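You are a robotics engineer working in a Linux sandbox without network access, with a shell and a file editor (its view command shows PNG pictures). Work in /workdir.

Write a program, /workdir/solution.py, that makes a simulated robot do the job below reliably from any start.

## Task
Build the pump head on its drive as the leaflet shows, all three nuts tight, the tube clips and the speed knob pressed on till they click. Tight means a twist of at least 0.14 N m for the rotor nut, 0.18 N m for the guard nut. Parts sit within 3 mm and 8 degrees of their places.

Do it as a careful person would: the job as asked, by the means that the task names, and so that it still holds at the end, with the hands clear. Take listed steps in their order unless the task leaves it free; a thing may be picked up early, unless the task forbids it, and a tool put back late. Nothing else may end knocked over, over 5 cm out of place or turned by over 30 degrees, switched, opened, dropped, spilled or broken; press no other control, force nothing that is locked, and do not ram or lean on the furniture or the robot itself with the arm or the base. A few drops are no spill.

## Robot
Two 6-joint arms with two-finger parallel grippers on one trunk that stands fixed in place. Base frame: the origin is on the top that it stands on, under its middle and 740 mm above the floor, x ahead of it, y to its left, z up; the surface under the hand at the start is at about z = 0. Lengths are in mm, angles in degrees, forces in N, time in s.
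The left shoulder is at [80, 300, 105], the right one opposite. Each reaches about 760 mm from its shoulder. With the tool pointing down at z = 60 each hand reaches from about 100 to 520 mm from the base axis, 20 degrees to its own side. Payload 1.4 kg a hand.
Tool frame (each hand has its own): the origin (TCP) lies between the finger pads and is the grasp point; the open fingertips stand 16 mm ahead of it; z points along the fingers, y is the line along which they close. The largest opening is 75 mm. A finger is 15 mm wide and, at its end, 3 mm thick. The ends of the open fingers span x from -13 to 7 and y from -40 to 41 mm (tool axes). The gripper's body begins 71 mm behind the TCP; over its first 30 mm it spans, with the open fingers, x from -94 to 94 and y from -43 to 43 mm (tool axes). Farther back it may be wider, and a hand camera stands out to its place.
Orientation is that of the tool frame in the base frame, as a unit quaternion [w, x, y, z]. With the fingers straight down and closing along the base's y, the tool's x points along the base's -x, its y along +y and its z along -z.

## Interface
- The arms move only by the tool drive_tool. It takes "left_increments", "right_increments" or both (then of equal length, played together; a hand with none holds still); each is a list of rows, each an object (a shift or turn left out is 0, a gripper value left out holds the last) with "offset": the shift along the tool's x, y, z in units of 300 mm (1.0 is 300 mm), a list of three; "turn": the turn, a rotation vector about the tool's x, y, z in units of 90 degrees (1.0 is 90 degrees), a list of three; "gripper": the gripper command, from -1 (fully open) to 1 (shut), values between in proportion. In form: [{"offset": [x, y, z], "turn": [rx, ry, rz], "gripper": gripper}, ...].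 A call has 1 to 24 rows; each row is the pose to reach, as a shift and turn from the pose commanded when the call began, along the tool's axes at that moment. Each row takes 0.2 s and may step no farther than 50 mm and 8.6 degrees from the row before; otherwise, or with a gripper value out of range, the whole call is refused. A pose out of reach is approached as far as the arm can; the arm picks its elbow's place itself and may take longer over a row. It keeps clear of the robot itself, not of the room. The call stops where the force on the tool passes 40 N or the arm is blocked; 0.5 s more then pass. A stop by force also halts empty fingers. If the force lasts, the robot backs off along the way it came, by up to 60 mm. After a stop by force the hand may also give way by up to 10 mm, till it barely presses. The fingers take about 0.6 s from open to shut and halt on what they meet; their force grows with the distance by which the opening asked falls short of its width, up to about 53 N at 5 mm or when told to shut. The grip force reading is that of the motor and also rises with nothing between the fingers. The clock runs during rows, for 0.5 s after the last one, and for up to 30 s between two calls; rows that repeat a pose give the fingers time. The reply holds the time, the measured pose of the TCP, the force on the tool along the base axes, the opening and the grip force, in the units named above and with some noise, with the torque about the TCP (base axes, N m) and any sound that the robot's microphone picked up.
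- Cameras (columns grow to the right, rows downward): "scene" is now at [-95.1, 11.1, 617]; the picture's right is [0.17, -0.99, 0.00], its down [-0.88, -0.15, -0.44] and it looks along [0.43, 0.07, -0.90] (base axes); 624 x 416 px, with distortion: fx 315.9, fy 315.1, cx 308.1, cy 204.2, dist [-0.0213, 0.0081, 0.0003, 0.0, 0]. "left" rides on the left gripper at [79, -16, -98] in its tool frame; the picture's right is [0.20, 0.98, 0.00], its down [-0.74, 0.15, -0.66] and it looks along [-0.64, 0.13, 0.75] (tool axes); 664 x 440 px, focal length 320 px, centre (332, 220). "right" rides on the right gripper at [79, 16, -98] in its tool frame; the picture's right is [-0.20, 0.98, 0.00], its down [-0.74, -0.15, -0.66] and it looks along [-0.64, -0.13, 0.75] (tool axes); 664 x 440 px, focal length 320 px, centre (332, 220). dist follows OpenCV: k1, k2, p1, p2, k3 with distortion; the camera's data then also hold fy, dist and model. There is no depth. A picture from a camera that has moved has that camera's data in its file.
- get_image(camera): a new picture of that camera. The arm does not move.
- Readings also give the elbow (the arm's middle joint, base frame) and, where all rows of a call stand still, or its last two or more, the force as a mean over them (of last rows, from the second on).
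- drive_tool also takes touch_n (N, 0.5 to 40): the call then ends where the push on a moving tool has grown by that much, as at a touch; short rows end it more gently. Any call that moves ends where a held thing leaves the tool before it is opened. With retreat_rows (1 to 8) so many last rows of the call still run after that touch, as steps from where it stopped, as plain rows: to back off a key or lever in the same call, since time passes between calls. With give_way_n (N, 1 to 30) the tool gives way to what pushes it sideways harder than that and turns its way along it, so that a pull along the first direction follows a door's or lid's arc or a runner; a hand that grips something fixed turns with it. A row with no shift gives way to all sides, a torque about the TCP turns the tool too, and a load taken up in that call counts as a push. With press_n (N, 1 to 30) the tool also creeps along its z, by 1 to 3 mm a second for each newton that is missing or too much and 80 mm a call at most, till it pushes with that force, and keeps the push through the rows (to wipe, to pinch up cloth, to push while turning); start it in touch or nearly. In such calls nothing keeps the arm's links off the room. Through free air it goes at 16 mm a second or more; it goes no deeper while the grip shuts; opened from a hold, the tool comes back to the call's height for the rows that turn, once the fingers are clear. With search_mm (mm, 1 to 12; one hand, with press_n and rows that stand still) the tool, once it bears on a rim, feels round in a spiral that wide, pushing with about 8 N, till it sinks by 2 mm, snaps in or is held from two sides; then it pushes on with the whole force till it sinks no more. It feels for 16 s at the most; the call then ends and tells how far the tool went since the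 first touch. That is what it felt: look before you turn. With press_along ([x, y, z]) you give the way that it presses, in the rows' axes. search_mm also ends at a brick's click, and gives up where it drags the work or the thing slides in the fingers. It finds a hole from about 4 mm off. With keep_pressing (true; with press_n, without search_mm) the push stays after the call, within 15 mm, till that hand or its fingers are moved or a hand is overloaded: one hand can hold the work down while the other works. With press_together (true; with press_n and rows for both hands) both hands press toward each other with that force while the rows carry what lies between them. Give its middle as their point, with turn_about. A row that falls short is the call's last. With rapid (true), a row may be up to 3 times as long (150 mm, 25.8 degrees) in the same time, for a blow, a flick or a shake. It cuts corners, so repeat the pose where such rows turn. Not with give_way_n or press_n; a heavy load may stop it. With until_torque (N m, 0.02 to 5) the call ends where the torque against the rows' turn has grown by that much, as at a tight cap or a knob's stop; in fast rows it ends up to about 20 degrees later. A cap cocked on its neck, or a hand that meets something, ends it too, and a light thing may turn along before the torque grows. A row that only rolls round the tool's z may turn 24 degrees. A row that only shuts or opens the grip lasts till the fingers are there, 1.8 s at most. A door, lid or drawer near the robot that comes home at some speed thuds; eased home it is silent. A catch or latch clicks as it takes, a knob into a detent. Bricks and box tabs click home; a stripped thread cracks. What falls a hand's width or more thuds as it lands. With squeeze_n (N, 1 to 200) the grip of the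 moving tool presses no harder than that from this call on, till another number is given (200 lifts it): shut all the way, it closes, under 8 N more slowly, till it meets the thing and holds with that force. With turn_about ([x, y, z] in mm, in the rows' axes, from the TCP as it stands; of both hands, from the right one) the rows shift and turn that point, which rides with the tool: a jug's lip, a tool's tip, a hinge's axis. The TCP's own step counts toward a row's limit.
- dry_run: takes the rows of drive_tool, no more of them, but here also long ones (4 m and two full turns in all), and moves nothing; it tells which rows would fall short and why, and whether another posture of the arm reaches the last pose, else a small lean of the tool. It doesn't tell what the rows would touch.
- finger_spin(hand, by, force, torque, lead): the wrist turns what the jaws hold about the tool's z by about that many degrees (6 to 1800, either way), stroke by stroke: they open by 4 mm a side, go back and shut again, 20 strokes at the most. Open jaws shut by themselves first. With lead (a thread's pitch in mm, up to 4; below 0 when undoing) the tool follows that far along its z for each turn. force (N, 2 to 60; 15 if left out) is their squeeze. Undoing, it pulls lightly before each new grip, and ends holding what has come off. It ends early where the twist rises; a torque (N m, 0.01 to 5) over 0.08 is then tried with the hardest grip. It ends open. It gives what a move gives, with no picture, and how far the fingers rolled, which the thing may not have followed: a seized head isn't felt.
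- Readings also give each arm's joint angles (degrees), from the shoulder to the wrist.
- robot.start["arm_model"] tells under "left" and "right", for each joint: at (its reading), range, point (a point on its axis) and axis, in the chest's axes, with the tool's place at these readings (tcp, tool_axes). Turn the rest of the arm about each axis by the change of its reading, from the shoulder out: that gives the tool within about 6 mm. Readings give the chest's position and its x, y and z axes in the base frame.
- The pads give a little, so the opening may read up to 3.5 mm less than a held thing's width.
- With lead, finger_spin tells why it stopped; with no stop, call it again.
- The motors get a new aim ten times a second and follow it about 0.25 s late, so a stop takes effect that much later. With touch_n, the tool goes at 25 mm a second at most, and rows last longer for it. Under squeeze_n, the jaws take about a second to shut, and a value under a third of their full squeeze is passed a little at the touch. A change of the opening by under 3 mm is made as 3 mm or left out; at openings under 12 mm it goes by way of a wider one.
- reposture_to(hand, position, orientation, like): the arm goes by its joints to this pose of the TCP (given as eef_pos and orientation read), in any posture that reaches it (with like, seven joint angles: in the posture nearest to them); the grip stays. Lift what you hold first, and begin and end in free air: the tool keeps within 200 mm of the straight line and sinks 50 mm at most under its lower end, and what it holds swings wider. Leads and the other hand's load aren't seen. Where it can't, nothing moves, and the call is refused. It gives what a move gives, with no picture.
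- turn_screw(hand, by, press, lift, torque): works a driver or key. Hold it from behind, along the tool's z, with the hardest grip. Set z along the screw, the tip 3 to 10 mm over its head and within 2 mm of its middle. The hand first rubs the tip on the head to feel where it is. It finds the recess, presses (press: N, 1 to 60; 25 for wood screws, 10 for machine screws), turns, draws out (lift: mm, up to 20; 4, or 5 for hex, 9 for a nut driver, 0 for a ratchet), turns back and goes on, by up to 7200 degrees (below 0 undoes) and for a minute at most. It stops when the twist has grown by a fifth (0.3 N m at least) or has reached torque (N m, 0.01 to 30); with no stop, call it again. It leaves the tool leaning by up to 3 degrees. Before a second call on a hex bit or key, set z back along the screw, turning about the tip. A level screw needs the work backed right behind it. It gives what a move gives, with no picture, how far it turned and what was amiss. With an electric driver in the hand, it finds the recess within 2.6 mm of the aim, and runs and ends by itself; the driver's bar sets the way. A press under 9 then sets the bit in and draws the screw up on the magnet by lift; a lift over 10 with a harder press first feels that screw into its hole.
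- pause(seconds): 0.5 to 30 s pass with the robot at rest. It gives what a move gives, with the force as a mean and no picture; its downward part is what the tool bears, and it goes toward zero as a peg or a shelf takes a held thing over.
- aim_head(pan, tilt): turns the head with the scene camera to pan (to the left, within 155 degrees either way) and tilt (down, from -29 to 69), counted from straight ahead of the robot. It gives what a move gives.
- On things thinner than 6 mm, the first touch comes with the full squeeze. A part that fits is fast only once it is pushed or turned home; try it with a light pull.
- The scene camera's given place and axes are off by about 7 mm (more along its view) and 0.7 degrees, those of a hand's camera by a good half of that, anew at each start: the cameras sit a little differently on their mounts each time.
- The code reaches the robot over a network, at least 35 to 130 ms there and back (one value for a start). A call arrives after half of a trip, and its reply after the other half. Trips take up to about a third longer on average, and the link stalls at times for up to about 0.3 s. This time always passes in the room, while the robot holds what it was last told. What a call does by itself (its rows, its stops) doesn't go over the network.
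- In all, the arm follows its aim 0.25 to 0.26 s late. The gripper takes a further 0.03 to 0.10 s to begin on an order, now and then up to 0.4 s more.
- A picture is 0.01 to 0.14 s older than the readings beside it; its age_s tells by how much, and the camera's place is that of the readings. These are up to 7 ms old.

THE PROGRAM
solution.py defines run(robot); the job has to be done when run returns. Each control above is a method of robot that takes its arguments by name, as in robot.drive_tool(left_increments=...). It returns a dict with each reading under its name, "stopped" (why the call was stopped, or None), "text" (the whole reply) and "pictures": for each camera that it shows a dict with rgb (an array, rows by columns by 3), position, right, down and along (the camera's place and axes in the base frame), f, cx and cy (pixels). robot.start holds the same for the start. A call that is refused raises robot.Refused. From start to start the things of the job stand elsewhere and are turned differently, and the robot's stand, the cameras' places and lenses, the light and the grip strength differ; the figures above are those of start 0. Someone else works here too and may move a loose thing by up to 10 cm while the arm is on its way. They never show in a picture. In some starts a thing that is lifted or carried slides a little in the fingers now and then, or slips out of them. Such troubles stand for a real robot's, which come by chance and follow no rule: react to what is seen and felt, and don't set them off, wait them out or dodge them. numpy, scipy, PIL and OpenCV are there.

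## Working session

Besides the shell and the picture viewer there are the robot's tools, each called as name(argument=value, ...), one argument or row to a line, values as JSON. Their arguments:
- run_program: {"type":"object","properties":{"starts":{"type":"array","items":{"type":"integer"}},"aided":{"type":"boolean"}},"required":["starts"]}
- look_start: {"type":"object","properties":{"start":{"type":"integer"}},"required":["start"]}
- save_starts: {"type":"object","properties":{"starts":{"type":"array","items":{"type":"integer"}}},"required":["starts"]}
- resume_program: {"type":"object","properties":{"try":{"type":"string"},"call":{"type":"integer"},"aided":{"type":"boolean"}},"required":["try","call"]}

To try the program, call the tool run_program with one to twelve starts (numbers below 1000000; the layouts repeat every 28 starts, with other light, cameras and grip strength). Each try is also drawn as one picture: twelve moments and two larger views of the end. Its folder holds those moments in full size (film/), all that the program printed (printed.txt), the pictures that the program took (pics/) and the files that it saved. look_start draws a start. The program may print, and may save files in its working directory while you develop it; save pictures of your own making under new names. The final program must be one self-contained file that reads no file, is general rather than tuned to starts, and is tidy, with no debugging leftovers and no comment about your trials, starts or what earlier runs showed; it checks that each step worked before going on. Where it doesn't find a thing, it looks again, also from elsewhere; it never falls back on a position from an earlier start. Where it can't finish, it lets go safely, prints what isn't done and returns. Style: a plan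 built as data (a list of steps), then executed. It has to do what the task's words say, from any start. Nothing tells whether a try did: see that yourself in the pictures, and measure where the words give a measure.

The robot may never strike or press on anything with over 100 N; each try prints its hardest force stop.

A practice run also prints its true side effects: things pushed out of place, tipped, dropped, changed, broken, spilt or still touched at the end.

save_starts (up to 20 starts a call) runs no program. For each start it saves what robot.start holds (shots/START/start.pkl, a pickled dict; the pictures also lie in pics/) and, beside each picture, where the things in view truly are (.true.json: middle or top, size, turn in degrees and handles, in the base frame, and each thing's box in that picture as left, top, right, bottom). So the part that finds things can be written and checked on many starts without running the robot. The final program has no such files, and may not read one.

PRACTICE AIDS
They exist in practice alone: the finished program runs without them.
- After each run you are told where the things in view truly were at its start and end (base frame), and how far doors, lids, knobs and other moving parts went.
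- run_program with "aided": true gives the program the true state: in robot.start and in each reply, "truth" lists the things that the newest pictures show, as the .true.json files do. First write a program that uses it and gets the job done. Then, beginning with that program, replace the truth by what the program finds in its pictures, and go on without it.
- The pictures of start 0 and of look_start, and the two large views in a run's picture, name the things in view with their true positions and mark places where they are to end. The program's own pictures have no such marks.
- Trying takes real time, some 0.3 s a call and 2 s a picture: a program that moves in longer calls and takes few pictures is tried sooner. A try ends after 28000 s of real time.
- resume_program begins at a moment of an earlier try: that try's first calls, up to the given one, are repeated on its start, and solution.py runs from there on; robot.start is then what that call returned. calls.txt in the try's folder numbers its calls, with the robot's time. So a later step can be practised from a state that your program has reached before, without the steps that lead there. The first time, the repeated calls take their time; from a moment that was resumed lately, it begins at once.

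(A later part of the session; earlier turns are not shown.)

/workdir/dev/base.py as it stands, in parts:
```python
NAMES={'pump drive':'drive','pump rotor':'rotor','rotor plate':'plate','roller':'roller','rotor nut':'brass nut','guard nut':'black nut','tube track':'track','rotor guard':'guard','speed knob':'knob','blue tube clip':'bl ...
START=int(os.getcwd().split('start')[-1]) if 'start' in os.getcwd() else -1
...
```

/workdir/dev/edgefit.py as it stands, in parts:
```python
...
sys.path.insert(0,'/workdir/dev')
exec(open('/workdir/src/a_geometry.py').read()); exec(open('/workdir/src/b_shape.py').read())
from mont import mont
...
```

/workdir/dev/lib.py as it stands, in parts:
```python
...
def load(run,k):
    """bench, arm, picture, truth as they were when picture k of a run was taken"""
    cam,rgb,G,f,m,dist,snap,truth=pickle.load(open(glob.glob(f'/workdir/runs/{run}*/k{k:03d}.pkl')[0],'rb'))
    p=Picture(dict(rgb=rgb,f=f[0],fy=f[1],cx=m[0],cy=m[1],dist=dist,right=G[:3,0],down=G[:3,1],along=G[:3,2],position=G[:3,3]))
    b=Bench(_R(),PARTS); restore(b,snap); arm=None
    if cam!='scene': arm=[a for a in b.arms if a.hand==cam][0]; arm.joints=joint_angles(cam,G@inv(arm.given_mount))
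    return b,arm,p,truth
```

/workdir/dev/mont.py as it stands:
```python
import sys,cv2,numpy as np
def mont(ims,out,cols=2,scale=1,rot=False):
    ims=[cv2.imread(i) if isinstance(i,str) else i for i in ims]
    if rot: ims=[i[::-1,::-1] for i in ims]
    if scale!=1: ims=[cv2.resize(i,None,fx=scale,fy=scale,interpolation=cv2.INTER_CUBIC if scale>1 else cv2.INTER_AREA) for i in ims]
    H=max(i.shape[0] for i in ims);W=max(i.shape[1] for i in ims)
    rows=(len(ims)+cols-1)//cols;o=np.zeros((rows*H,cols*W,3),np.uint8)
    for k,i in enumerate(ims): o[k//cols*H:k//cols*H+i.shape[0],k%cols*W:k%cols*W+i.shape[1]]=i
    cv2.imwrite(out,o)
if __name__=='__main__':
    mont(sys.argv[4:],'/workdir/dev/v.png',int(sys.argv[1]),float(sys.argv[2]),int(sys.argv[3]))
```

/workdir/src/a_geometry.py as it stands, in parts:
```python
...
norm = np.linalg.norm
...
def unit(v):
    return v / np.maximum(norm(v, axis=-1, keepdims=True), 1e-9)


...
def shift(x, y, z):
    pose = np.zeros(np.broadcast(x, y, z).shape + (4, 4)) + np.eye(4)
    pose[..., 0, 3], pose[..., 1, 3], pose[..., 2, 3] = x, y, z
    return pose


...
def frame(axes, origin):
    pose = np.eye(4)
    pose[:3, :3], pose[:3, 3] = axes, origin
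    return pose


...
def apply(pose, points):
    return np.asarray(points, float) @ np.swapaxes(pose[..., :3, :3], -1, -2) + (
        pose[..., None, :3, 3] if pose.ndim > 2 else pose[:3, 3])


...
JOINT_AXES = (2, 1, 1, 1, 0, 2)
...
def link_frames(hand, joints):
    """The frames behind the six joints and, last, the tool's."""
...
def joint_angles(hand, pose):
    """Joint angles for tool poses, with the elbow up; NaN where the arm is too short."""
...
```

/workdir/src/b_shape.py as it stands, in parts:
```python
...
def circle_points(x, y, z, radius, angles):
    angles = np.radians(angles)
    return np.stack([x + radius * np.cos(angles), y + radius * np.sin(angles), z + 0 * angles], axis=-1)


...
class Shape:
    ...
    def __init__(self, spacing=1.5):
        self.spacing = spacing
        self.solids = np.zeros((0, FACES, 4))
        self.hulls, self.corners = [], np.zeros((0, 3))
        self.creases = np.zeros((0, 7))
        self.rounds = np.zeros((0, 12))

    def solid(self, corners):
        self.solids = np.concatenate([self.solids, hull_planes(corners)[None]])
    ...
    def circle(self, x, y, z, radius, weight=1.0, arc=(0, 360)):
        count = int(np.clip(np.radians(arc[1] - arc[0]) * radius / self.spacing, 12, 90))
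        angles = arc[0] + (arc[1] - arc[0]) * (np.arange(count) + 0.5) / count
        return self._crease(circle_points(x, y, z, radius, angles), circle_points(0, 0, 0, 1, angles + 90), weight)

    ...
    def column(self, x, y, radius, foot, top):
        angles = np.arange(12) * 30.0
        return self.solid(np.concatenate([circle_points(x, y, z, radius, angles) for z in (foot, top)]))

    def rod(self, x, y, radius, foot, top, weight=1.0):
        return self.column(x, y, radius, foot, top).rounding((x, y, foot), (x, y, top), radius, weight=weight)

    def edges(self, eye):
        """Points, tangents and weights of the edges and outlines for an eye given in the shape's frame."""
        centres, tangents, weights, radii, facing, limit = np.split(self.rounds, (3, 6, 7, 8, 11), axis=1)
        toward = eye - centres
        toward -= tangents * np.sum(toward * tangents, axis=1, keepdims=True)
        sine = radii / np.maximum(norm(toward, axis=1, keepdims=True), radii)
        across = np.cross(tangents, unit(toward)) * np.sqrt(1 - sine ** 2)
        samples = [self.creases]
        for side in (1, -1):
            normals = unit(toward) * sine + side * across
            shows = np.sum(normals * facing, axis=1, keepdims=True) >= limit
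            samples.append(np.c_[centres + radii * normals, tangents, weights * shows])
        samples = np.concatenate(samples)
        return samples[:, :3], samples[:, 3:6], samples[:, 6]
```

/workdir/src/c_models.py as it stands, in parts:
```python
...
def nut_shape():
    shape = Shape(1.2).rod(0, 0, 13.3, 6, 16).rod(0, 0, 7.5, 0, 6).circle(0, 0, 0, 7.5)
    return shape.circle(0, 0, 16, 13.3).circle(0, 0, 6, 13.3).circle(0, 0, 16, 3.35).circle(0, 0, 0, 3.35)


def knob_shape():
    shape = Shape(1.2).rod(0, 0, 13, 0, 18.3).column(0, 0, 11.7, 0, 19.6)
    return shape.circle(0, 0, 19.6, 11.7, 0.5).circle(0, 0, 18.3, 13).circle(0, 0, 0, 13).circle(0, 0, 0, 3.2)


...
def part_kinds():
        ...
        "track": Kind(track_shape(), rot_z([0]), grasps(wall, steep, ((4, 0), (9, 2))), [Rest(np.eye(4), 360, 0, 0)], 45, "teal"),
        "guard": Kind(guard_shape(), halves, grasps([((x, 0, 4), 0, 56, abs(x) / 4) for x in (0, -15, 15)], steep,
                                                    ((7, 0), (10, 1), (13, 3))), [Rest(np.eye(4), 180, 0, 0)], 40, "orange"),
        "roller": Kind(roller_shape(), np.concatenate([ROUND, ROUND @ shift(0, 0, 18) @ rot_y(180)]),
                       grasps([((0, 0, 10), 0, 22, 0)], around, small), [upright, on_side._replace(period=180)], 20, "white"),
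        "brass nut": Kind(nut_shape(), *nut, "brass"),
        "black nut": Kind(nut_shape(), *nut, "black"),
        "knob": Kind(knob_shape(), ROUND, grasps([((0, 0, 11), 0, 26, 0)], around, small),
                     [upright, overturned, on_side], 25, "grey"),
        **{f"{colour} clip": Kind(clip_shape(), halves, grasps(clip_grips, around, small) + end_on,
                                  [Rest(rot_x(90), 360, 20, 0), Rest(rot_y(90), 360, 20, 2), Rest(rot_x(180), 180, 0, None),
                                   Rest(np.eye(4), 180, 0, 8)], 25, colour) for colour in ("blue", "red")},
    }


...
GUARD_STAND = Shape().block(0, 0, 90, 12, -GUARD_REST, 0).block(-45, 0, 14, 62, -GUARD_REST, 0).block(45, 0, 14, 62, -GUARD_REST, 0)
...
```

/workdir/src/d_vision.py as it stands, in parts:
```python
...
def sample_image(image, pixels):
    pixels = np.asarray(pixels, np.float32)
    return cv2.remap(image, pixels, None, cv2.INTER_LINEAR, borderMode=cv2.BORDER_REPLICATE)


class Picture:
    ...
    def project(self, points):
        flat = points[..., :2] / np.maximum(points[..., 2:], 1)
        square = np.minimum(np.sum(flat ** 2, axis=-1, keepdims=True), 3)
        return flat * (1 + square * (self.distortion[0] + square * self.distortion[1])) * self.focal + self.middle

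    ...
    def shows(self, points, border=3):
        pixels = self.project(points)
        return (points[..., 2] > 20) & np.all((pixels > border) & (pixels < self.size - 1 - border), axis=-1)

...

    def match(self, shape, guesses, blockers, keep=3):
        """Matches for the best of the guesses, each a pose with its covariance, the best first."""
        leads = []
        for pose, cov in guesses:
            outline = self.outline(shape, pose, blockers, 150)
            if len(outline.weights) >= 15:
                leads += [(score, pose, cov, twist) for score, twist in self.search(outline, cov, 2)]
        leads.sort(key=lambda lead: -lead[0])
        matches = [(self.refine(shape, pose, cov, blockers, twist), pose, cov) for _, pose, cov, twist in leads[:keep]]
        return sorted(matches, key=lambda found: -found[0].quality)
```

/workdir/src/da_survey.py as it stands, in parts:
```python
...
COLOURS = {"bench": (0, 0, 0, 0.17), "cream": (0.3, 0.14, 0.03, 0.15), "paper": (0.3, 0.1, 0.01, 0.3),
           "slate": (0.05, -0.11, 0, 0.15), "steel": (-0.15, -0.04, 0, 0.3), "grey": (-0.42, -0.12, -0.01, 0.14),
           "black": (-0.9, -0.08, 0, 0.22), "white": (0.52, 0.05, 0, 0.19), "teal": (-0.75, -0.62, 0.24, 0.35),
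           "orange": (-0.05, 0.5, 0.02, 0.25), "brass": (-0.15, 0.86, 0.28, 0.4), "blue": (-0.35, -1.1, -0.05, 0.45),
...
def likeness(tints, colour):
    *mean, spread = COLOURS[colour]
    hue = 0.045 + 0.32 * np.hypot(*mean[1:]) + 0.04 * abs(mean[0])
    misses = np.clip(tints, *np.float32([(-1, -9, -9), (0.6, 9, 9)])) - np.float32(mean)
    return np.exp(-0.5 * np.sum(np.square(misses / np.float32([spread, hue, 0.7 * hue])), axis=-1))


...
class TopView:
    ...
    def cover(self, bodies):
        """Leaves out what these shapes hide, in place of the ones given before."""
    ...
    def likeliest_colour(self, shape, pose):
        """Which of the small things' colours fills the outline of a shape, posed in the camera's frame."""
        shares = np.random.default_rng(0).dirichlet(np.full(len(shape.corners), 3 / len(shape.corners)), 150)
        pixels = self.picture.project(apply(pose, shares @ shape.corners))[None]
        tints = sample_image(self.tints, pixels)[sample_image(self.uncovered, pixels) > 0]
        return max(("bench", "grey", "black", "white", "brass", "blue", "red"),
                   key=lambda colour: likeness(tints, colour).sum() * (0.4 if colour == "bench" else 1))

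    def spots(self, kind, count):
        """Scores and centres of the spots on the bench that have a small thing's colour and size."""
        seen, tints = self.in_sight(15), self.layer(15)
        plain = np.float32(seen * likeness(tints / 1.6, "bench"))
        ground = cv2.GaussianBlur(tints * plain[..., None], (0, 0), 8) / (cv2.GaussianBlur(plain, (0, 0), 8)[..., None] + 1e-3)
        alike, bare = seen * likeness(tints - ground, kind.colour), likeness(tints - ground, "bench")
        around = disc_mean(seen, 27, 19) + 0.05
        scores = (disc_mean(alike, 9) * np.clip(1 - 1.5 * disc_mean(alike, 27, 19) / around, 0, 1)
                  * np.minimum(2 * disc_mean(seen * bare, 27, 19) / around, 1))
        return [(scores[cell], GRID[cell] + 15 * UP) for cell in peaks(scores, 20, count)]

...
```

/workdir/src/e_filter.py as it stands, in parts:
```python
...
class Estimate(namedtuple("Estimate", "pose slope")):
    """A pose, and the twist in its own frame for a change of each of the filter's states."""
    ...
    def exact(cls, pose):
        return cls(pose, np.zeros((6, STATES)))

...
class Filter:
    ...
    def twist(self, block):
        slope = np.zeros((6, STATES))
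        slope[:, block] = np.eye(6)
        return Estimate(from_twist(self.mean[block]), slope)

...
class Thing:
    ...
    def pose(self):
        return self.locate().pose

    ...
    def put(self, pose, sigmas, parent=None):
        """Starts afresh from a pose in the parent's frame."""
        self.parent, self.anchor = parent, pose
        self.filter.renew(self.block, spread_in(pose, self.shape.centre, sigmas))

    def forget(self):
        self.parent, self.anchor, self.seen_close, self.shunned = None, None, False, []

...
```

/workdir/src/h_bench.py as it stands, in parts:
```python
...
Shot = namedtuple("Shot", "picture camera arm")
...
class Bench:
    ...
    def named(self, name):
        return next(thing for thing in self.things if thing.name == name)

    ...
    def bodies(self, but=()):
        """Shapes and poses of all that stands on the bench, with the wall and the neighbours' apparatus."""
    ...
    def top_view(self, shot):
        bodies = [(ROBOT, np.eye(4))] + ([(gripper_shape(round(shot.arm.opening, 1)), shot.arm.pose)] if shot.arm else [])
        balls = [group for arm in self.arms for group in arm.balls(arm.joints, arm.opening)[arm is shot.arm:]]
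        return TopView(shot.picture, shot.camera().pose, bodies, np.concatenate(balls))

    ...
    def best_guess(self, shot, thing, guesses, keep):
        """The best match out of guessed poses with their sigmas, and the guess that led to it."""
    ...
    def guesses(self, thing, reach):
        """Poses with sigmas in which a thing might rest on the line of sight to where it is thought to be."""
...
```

View /workdir/dev/v.png

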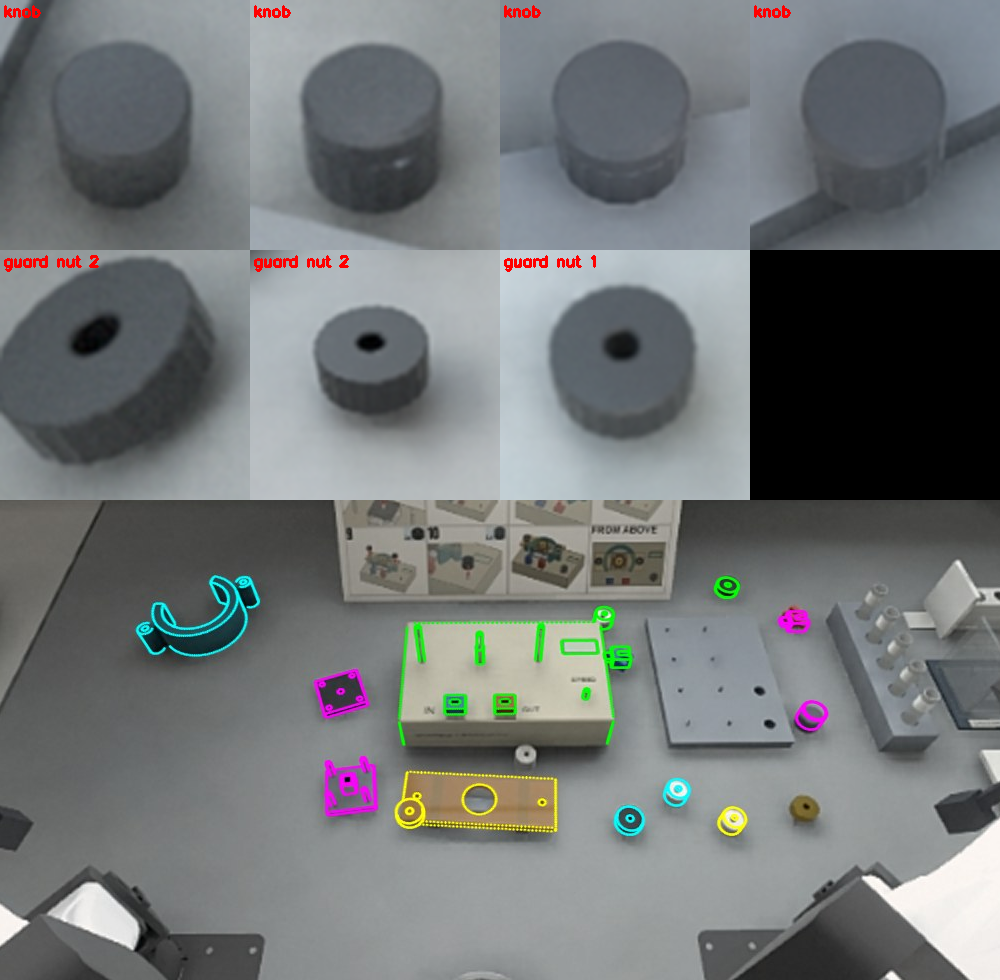

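```bash
cd /workdir; python - <<'E'
s=open('src/b_shape.py').read()
s=s.replace('''        self.rounds = np.zeros((0, 12))
''','''        self.rounds = np.zeros((0, 12))
        self.ends = ()
''')
s=s.replace('''    def edges(self, eye):''','''    def bored(self, top, through):
        """Notes a hole along the z axis, from the foot on."""
        self.ends = ((0, -1, True), (top, 1, through))
        return self

    def edges(self, eye):''')
open('src/b_shape.py','w').write(s)
s=open('src/c_models.py').read()
s=s.replace('.rod(0, 0, 7.5, 0, 6).circle(0, 0, 0, 7.5)','.rod(0, 0, 7.5, 0, 6).circle(0, 0, 0, 7.5).bored(16, True)')
s=s.replace('.column(0, 0, 11.7, 0, 19.6)','.column(0, 0, 11.7, 0, 19.6).bored(19.6, False)')
s=s.replace('25, "grey")','25, "black")')
open('src/c_models.py','w').write(s)
s=open('src/d_vision.py').read()
s=s.replace('''    def match(self, shape''','''    def hole_agreement(self, shape, pose):
        """1 if the end of a shape that faces the camera shows a hole just as it should, -1 if not, 0 if no end shows."""
        for z, facing, has_hole in shape.ends:
            if facing * pose[:3, 2] @ unit(-apply(pose, (0, 0, z))) > 0.3:
                middle, ring = (sample_image(self.rgb, self.project(apply(pose, circle_points(0, 0, z, radius, np.arange(0, 360, 30))))[None])
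                                for radius in (1.2, 6))
                return 1 if (middle.mean() < 0.8 * np.median(ring.mean(axis=-1))) == has_hole else -1
        return 0

    def match(self, shape''')
s=s.replace('''key=lambda found: -found[0].quality)''','''key=lambda found: -self.merit(shape, found[0]))''')
s=s.replace('''    def match(self, shape''','''    def merit(self, shape, match):
        return match.quality + 0.08 * self.hole_agreement(shape, match.pose)

    def match(self, shape''')
open('src/d_vision.py','w').write(s)
s=open('src/da_survey.py').read()
s=s.replace(''' "grey": (-0.42, -0.12, -0.01, 0.14),''','').replace('"black": (-0.9, -0.08, 0, 0.22)','"black": (-0.85, -0.08, 0, 0.27)').replace('("bench", "grey", "black"','("bench", "black"')
s=s.replace('def spots(self, kind, count)','def spots(self, colour, count)').replace('likeness(tints - ground, kind.colour)','likeness(tints - ground, colour)')
open('src/da_survey.py','w').write(s)
E
cd dev; cat > t_lead.py <<'E'
from lib import *
COL={'roller':'white','rotor nut':'brass','guard nut':'black','speed knob':'black','blue tube clip':'blue','red tube clip':'red'}
for run in sys.argv[1:]:
    b,arm,p,T=load(run,13); _,_,p,T=load(run,12); shot=Shot(p,lambda: Estimate.exact(p.given_pose)@b.filter.twist(b.head_mount),None)
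    v=b.top_view(shot); print(run)
    for c in ('white','brass','black','blue','red'):
        v.cover([x for x in b.bodies([b.board]+([] if c=='brass' else [b.named('guard')])+[t for t in b.things if t.shape.radius<25]) if x[0] is not GUARD_STAND])
        tr=[t['centre'][:2] for t in T if COL.get(t['name'])==c]
        print('  ',c,len(tr),' '.join(('*' if any(norm(q[:2]-x)<22 for x in tr) else '')+f'{s:.2f}' for s,q in v.spots(c,len(tr)+3)),end=' |')
    print()
E
python t_lead.py 012_start{88,92,93,98,99,100}
```

```text
012_start88
   white 4 *0.81 *0.78 *0.73 *0.51 0.32 0.15 0.15 |   brass 1 *0.60 0.12 0.08 *0.06 |   black 3 *0.79 *0.68 *0.61 0.51 0.42 0.40 |   blue 1 *0.72 *0.17 0.05 0.05 |   red 1 *0.74 *0.24 *0.13 0.08 |
012_start92
   white 4 *0.84 *0.77 *0.74 *0.52 0.35 0.32 0.12 |   brass 1 *0.62 *0.17 *0.09 *0.07 |   black 3 *0.74 0.63 *0.56 0.49 0.44 0.40 |   blue 1 *0.62 *0.10 0.10 *0.08 |   red 1 *0.58 0.09 0.07 *0.07 |
012_start93
   white 4 *0.82 *0.81 *0.79 *0.79 0.28 0.23 0.21 |   brass 1 *0.36 0.04 0.04 0.03 |   black 3 *0.83 *0.82 0.62 0.35 0.34 0.31 |   blue 1 *0.72 0.18 *0.06 0.05 |   red 1 *0.72 *0.20 0.08 0.07 |
012_start98
   white 4 *0.81 *0.78 *0.76 0.23 0.16 0.11 0.10 |   brass 1 *0.29 *0.10 *0.06 0.05 |   black 3 *0.83 *0.83 *0.77 0.58 0.46 0.39 |   blue 1 *0.65 *0.20 *0.09 0.04 |   red 1 0.07 0.05 0.04 0.04 |
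012_start99
   white 4 *0.87 *0.86 *0.78 *0.77 0.33 0.21 0.16 |   brass 1 *0.48 *0.21 0.07 *0.05 |   black 3 *0.82 *0.80 *0.77 0.41 0.38 0.38 |   blue 1 *0.79 *0.23 0.09 *0.07 |   red 1 *0.60 *0.07 0.06 0.06 |
012_start100
   white 4 *0.75 *0.74 *0.74 *0.67 0.31 0.15 0.11 |   brass 1 *0.63 *0.10 0.09 0.06 |   black 3 *0.76 *0.68 *0.59 0.39 0.38 0.38 |   blue 1 *0.62 0.22 0.19 0.12 |   red 1 *0.71 *0.11 0.07 0.04 |
```

```bash
cd /workdir/dev; cat > t_lead.py <<'E'
from lib import *
COL={'roller':'white','rotor nut':'brass','guard nut':'black','speed knob':'black','blue tube clip':'blue','red tube clip':'red'}
for run in sys.argv[1:]:
    b,arm,p,T=load(run,13); _,_,p,T=load(run,12); shot=Shot(p,lambda: Estimate.exact(p.given_pose)@b.filter.twist(b.head_mount),None)
    v=b.top_view(shot); print(run); t0=time.time()
    for t in b.things:
        if t.shape.radius<25: t.forget()
    for c,nm in (('white','roller 1'),('black','knob'),('red','red clip')):
        v.cover([x for x in b.bodies([b.board]+([] if c=='brass' else [b.named('guard')])) if x[0] is not GUARD_STAND])
        tr=[t['centre'][:2] for t in T if COL.get(t['name'])==c]; th=b.named(nm); o=[]
        for s,q in v.spots(c,len(tr)+3):
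            th.put(shift(*q)@shift(*-th.shape.centre),[1]*6); th.seen_from=v.eye[:3,3]; m,g=b.best_guess(shot,th,list(b.guesses(th,4)),3); th.forget()
            o.append(('*' if any(norm(q[:2]-x)<25 for x in tr) else '')+f'{s:.2f}/{m.quality if m else 0:.2f}')
        print('  ',c,len(tr),*o,end=' |')
    print(round(time.time()-t0))
E
python t_lead.py 012_start{88,92,93,98,99,100}
```

```text
012_start88
   white 4 *0.81/0.68 *0.78/0.75 *0.73/0.67 *0.51/0.94 0.32/0.19 0.15/0.08 0.15/0.12 |   black 3 *0.79/0.69 *0.68/0.62 *0.61/0.60 0.51/0.27 0.42/0.24 0.40/0.23 |   red 1 *0.74/0.39 *0.24/0.20 *0.13/0.15 0.08/0.20 |1
012_start92
   white 4 *0.84/0.67 *0.77/0.70 *0.74/0.61 *0.52/0.66 0.35/0.19 0.32/0.32 0.12/0.22 |   black 3 *0.74/0.71 0.63/0.45 *0.56/0.61 0.49/0.33 0.44/0.33 0.40/0.48 |   red 1 *0.58/0.48 0.09/0.40 0.07/0.45 *0.07/0.18 |1
012_start93
   white 4 *0.82/0.73 *0.81/0.69 *0.79/0.93 *0.79/0.69 0.28/0.11 0.23/0.39 0.21/0.20 |   black 3 *0.83/0.59 *0.82/0.64 0.62/0.35 0.35/0.60 0.34/0.18 0.31/0.17 |   red 1 *0.72/0.36 *0.20/0.28 0.08/0.42 0.07/0.62 |1
012_start98
   white 4 *0.81/0.72 *0.78/0.75 *0.76/0.66 0.23/0.33 0.16/0.12 0.11/0.19 0.10/0.05 |   black 3 *0.83/0.51 *0.83/0.71 *0.77/0.71 0.58/0.23 0.46/0.28 0.39/0.25 |   red 1 0.07/0.39 0.05/0.34 0.04/0.00 0.04/0.94 |1
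012_start99
   white 4 *0.87/0.54 *0.86/0.58 *0.78/0.65 *0.77/0.66 0.33/0.34 0.21/0.13 0.16/0.11 |   black 3 *0.82/0.54 *0.80/0.60 *0.77/0.51 0.41/0.30 0.38/0.11 0.38/0.22 |   red 1 *0.60/0.38 *0.07/0.36 0.06/0.07 0.06/0.44 |1
012_start100
   white 4 *0.75/0.68 *0.74/0.67 *0.74/0.67 *0.67/0.93 0.31/0.35 0.15/0.19 0.11/0.08 |   black 3 *0.76/0.55 *0.68/0.62 *0.59/0.53 0.39/0.28 0.38/0.10 0.38/0.17 |   red 1 *0.71/0.37 *0.11/0.20 0.07/0.33 0.04/0.28 |1
```

```bash
cd /workdir/dev; cat > t_l2.py <<'E'
from lib import *
b,arm,p,T=load('012_start98',13); _,_,p,T=load('012_start98',12); shot=Shot(p,lambda: Estimate.exact(p.given_pose)@b.filter.twist(b.head_mount),None)
v=b.top_view(shot)
for t in b.things:
    if t.shape.radius<25: t.forget()
v.cover([x for x in b.bodies([b.board,b.named('guard')]) if x[0] is not GUARD_STAND])
im=p.rgb[:,:,::-1].copy(); im[v.free==0]=im[v.free==0]*.6+(0,60,0)
cv2.imwrite('v.png',cv2.resize(im,None,fx=1.6,fy=1.6)); print(v.spots('red',2),[ (a.joints) for a in b.arms])
E
python t_l2.py
```

```text
[(np.float32(0.06609354), array([207.,  78.,  15.])), (np.float32(0.049377665), array([192., -57.,  15.]))] [array([ 49.61, -44.91,  31.83, -26.79,   0.05,  -0.21]), array([ -9.06,  11.51,  17.  , -26.09,   0.09,  43.26])][ WARN:0@0.581] global loadsave.cpp:1063 imwrite_ Unsupported depth image for selected encoder is fallbacked to CV_8U.
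```

View /workdir/dev/v.png

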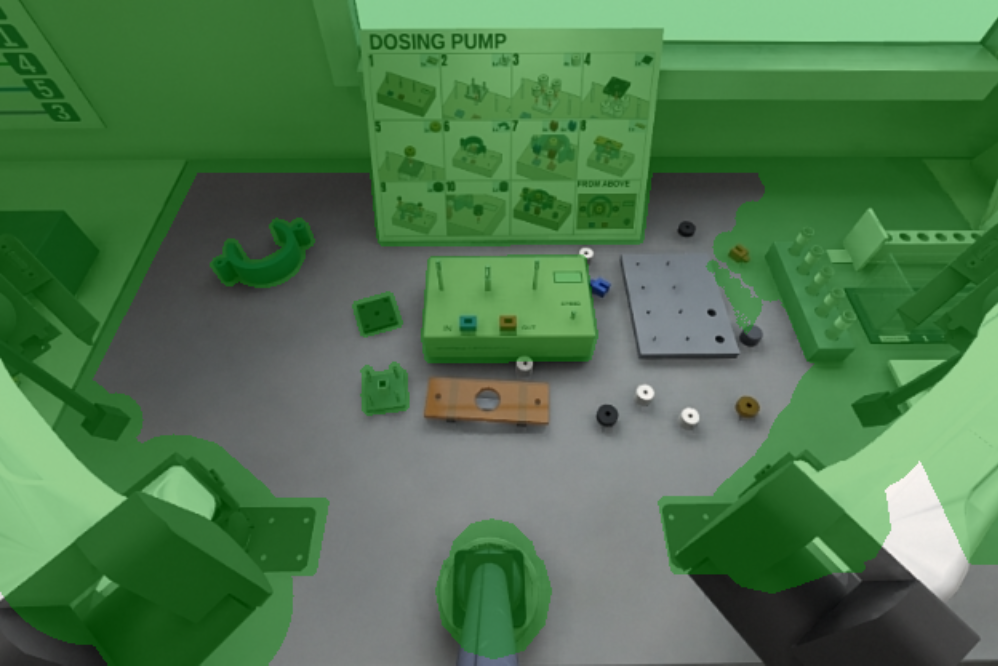

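```bash
cd /workdir/dev; cat > t_k.py <<'E'
from lib import *
X=[];Y=[]
for s,lo,hi in ((99,130,143),(99,176,189)):
    L=pickle.load(open(f'../runs/012_start{s}/log.pkl','rb')); N=open(f'../runs/012_start{s}/notes.txt').read()
    for m in re.finditer(r'\[(\d+) t\d+ p\d+\] cmd \S+ .* dq \[(.*?)\]',N):
        i=int(m.group(1)); 
        if not lo<i<hi: continue
        r=L[i-1][2]; w,x,y,z=r['right_orientation']; P=frame(Rotation.from_quat([x,y,z,w]).as_matrix(),r['right_eef_pos']); q=joint_angles('right',P); F=link_frames('right',q)
        f=np.array(r['right_force']);M=np.array(r['right_wrist_torque'])
        X.append([-(M+np.cross(P[:3,3]-F[j][:3,3],f)/1000)@F[j][:3,JOINT_AXES[j]] for j in range(6)]); Y.append(np.array(m.group(2).split(),float))
X=np.array(X);Y=np.array(Y)
for j in range(6): a=np.polyfit(X[:,j],Y[:,j],1); print(j,'deg/Nm',a.round(2),'range',X[:,j].min().round(2),X[:,j].max().round(2),'res',(np.polyval(a,X[:,j])-Y[:,j]).std().round(2))
E
python t_k.py; python - <<'E'
import pickle
L=pickle.load(open('/workdir/runs/012_start100/log.pkl','rb'))
print(L[164][2]['text'][690:]); print(L[169][2]['text'][-700:])
E
```

```text
0 deg/Nm [0.4 0. ] range -1.79 0.64 res 0.24
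1 deg/Nm [0.69 0.24] range -0.1 4.33 res 0.18
2 deg/Nm [0.9  0.14] range -0.58 2.09 res 0.41
3 deg/Nm [ 2.72 -1.01] range -0.68 0.29 res 1.01
4 deg/Nm [4.69 0.26] range -0.01 0.87 res 0.62
5 deg/Nm [ 1.91 -0.25] range -0.19 0.06 res 0.22
oints allow a turn about the tool's z of: [70.0, -170.0]
chest position: [-0.1, -0.0, 104.9]
chest axes: [[1.0, 0.0, 0.0002], [0.0, 1.0, 0.0], [-0.0002, 0.0, 1.0]]
head pan, tilt: [0.0, 55.0]
heard: snap
.6, 72.3]
right_orientation: [0.604, 0.006, 0.796, -0.038]
right_force: [1.3, -0.2, 1.1]
right_mean force: [-16.64, -7.42, 21.6]
right_wrist_torque: [0.13, 0.19, -0.04]
right_opening: 26.4
right_finger_force: 0.0
right_joint angles: [73.0, 17.5, 0.0, 119.9, 3.7, 159.7, 46.1]
right_elbow: [88.9, -204.9, 357.0]
right joints allow a turn about the tool's z of: [70.0, -170.0]
chest position: [-0.1, -0.0, 104.9]
chest axes: [[1.0, 0.0, 0.0], [0.0, 1.0, 0.0], [0.0, 0.0, 1.0]]
head pan, tilt: [0.0, 55.0]
stops so far: 1, the hardest at 40 N
stopped in row 1 (right hand): the force on the tool passed its limit at 40 N (the readings are from after the stop); the commanded pose is now the measured one
```

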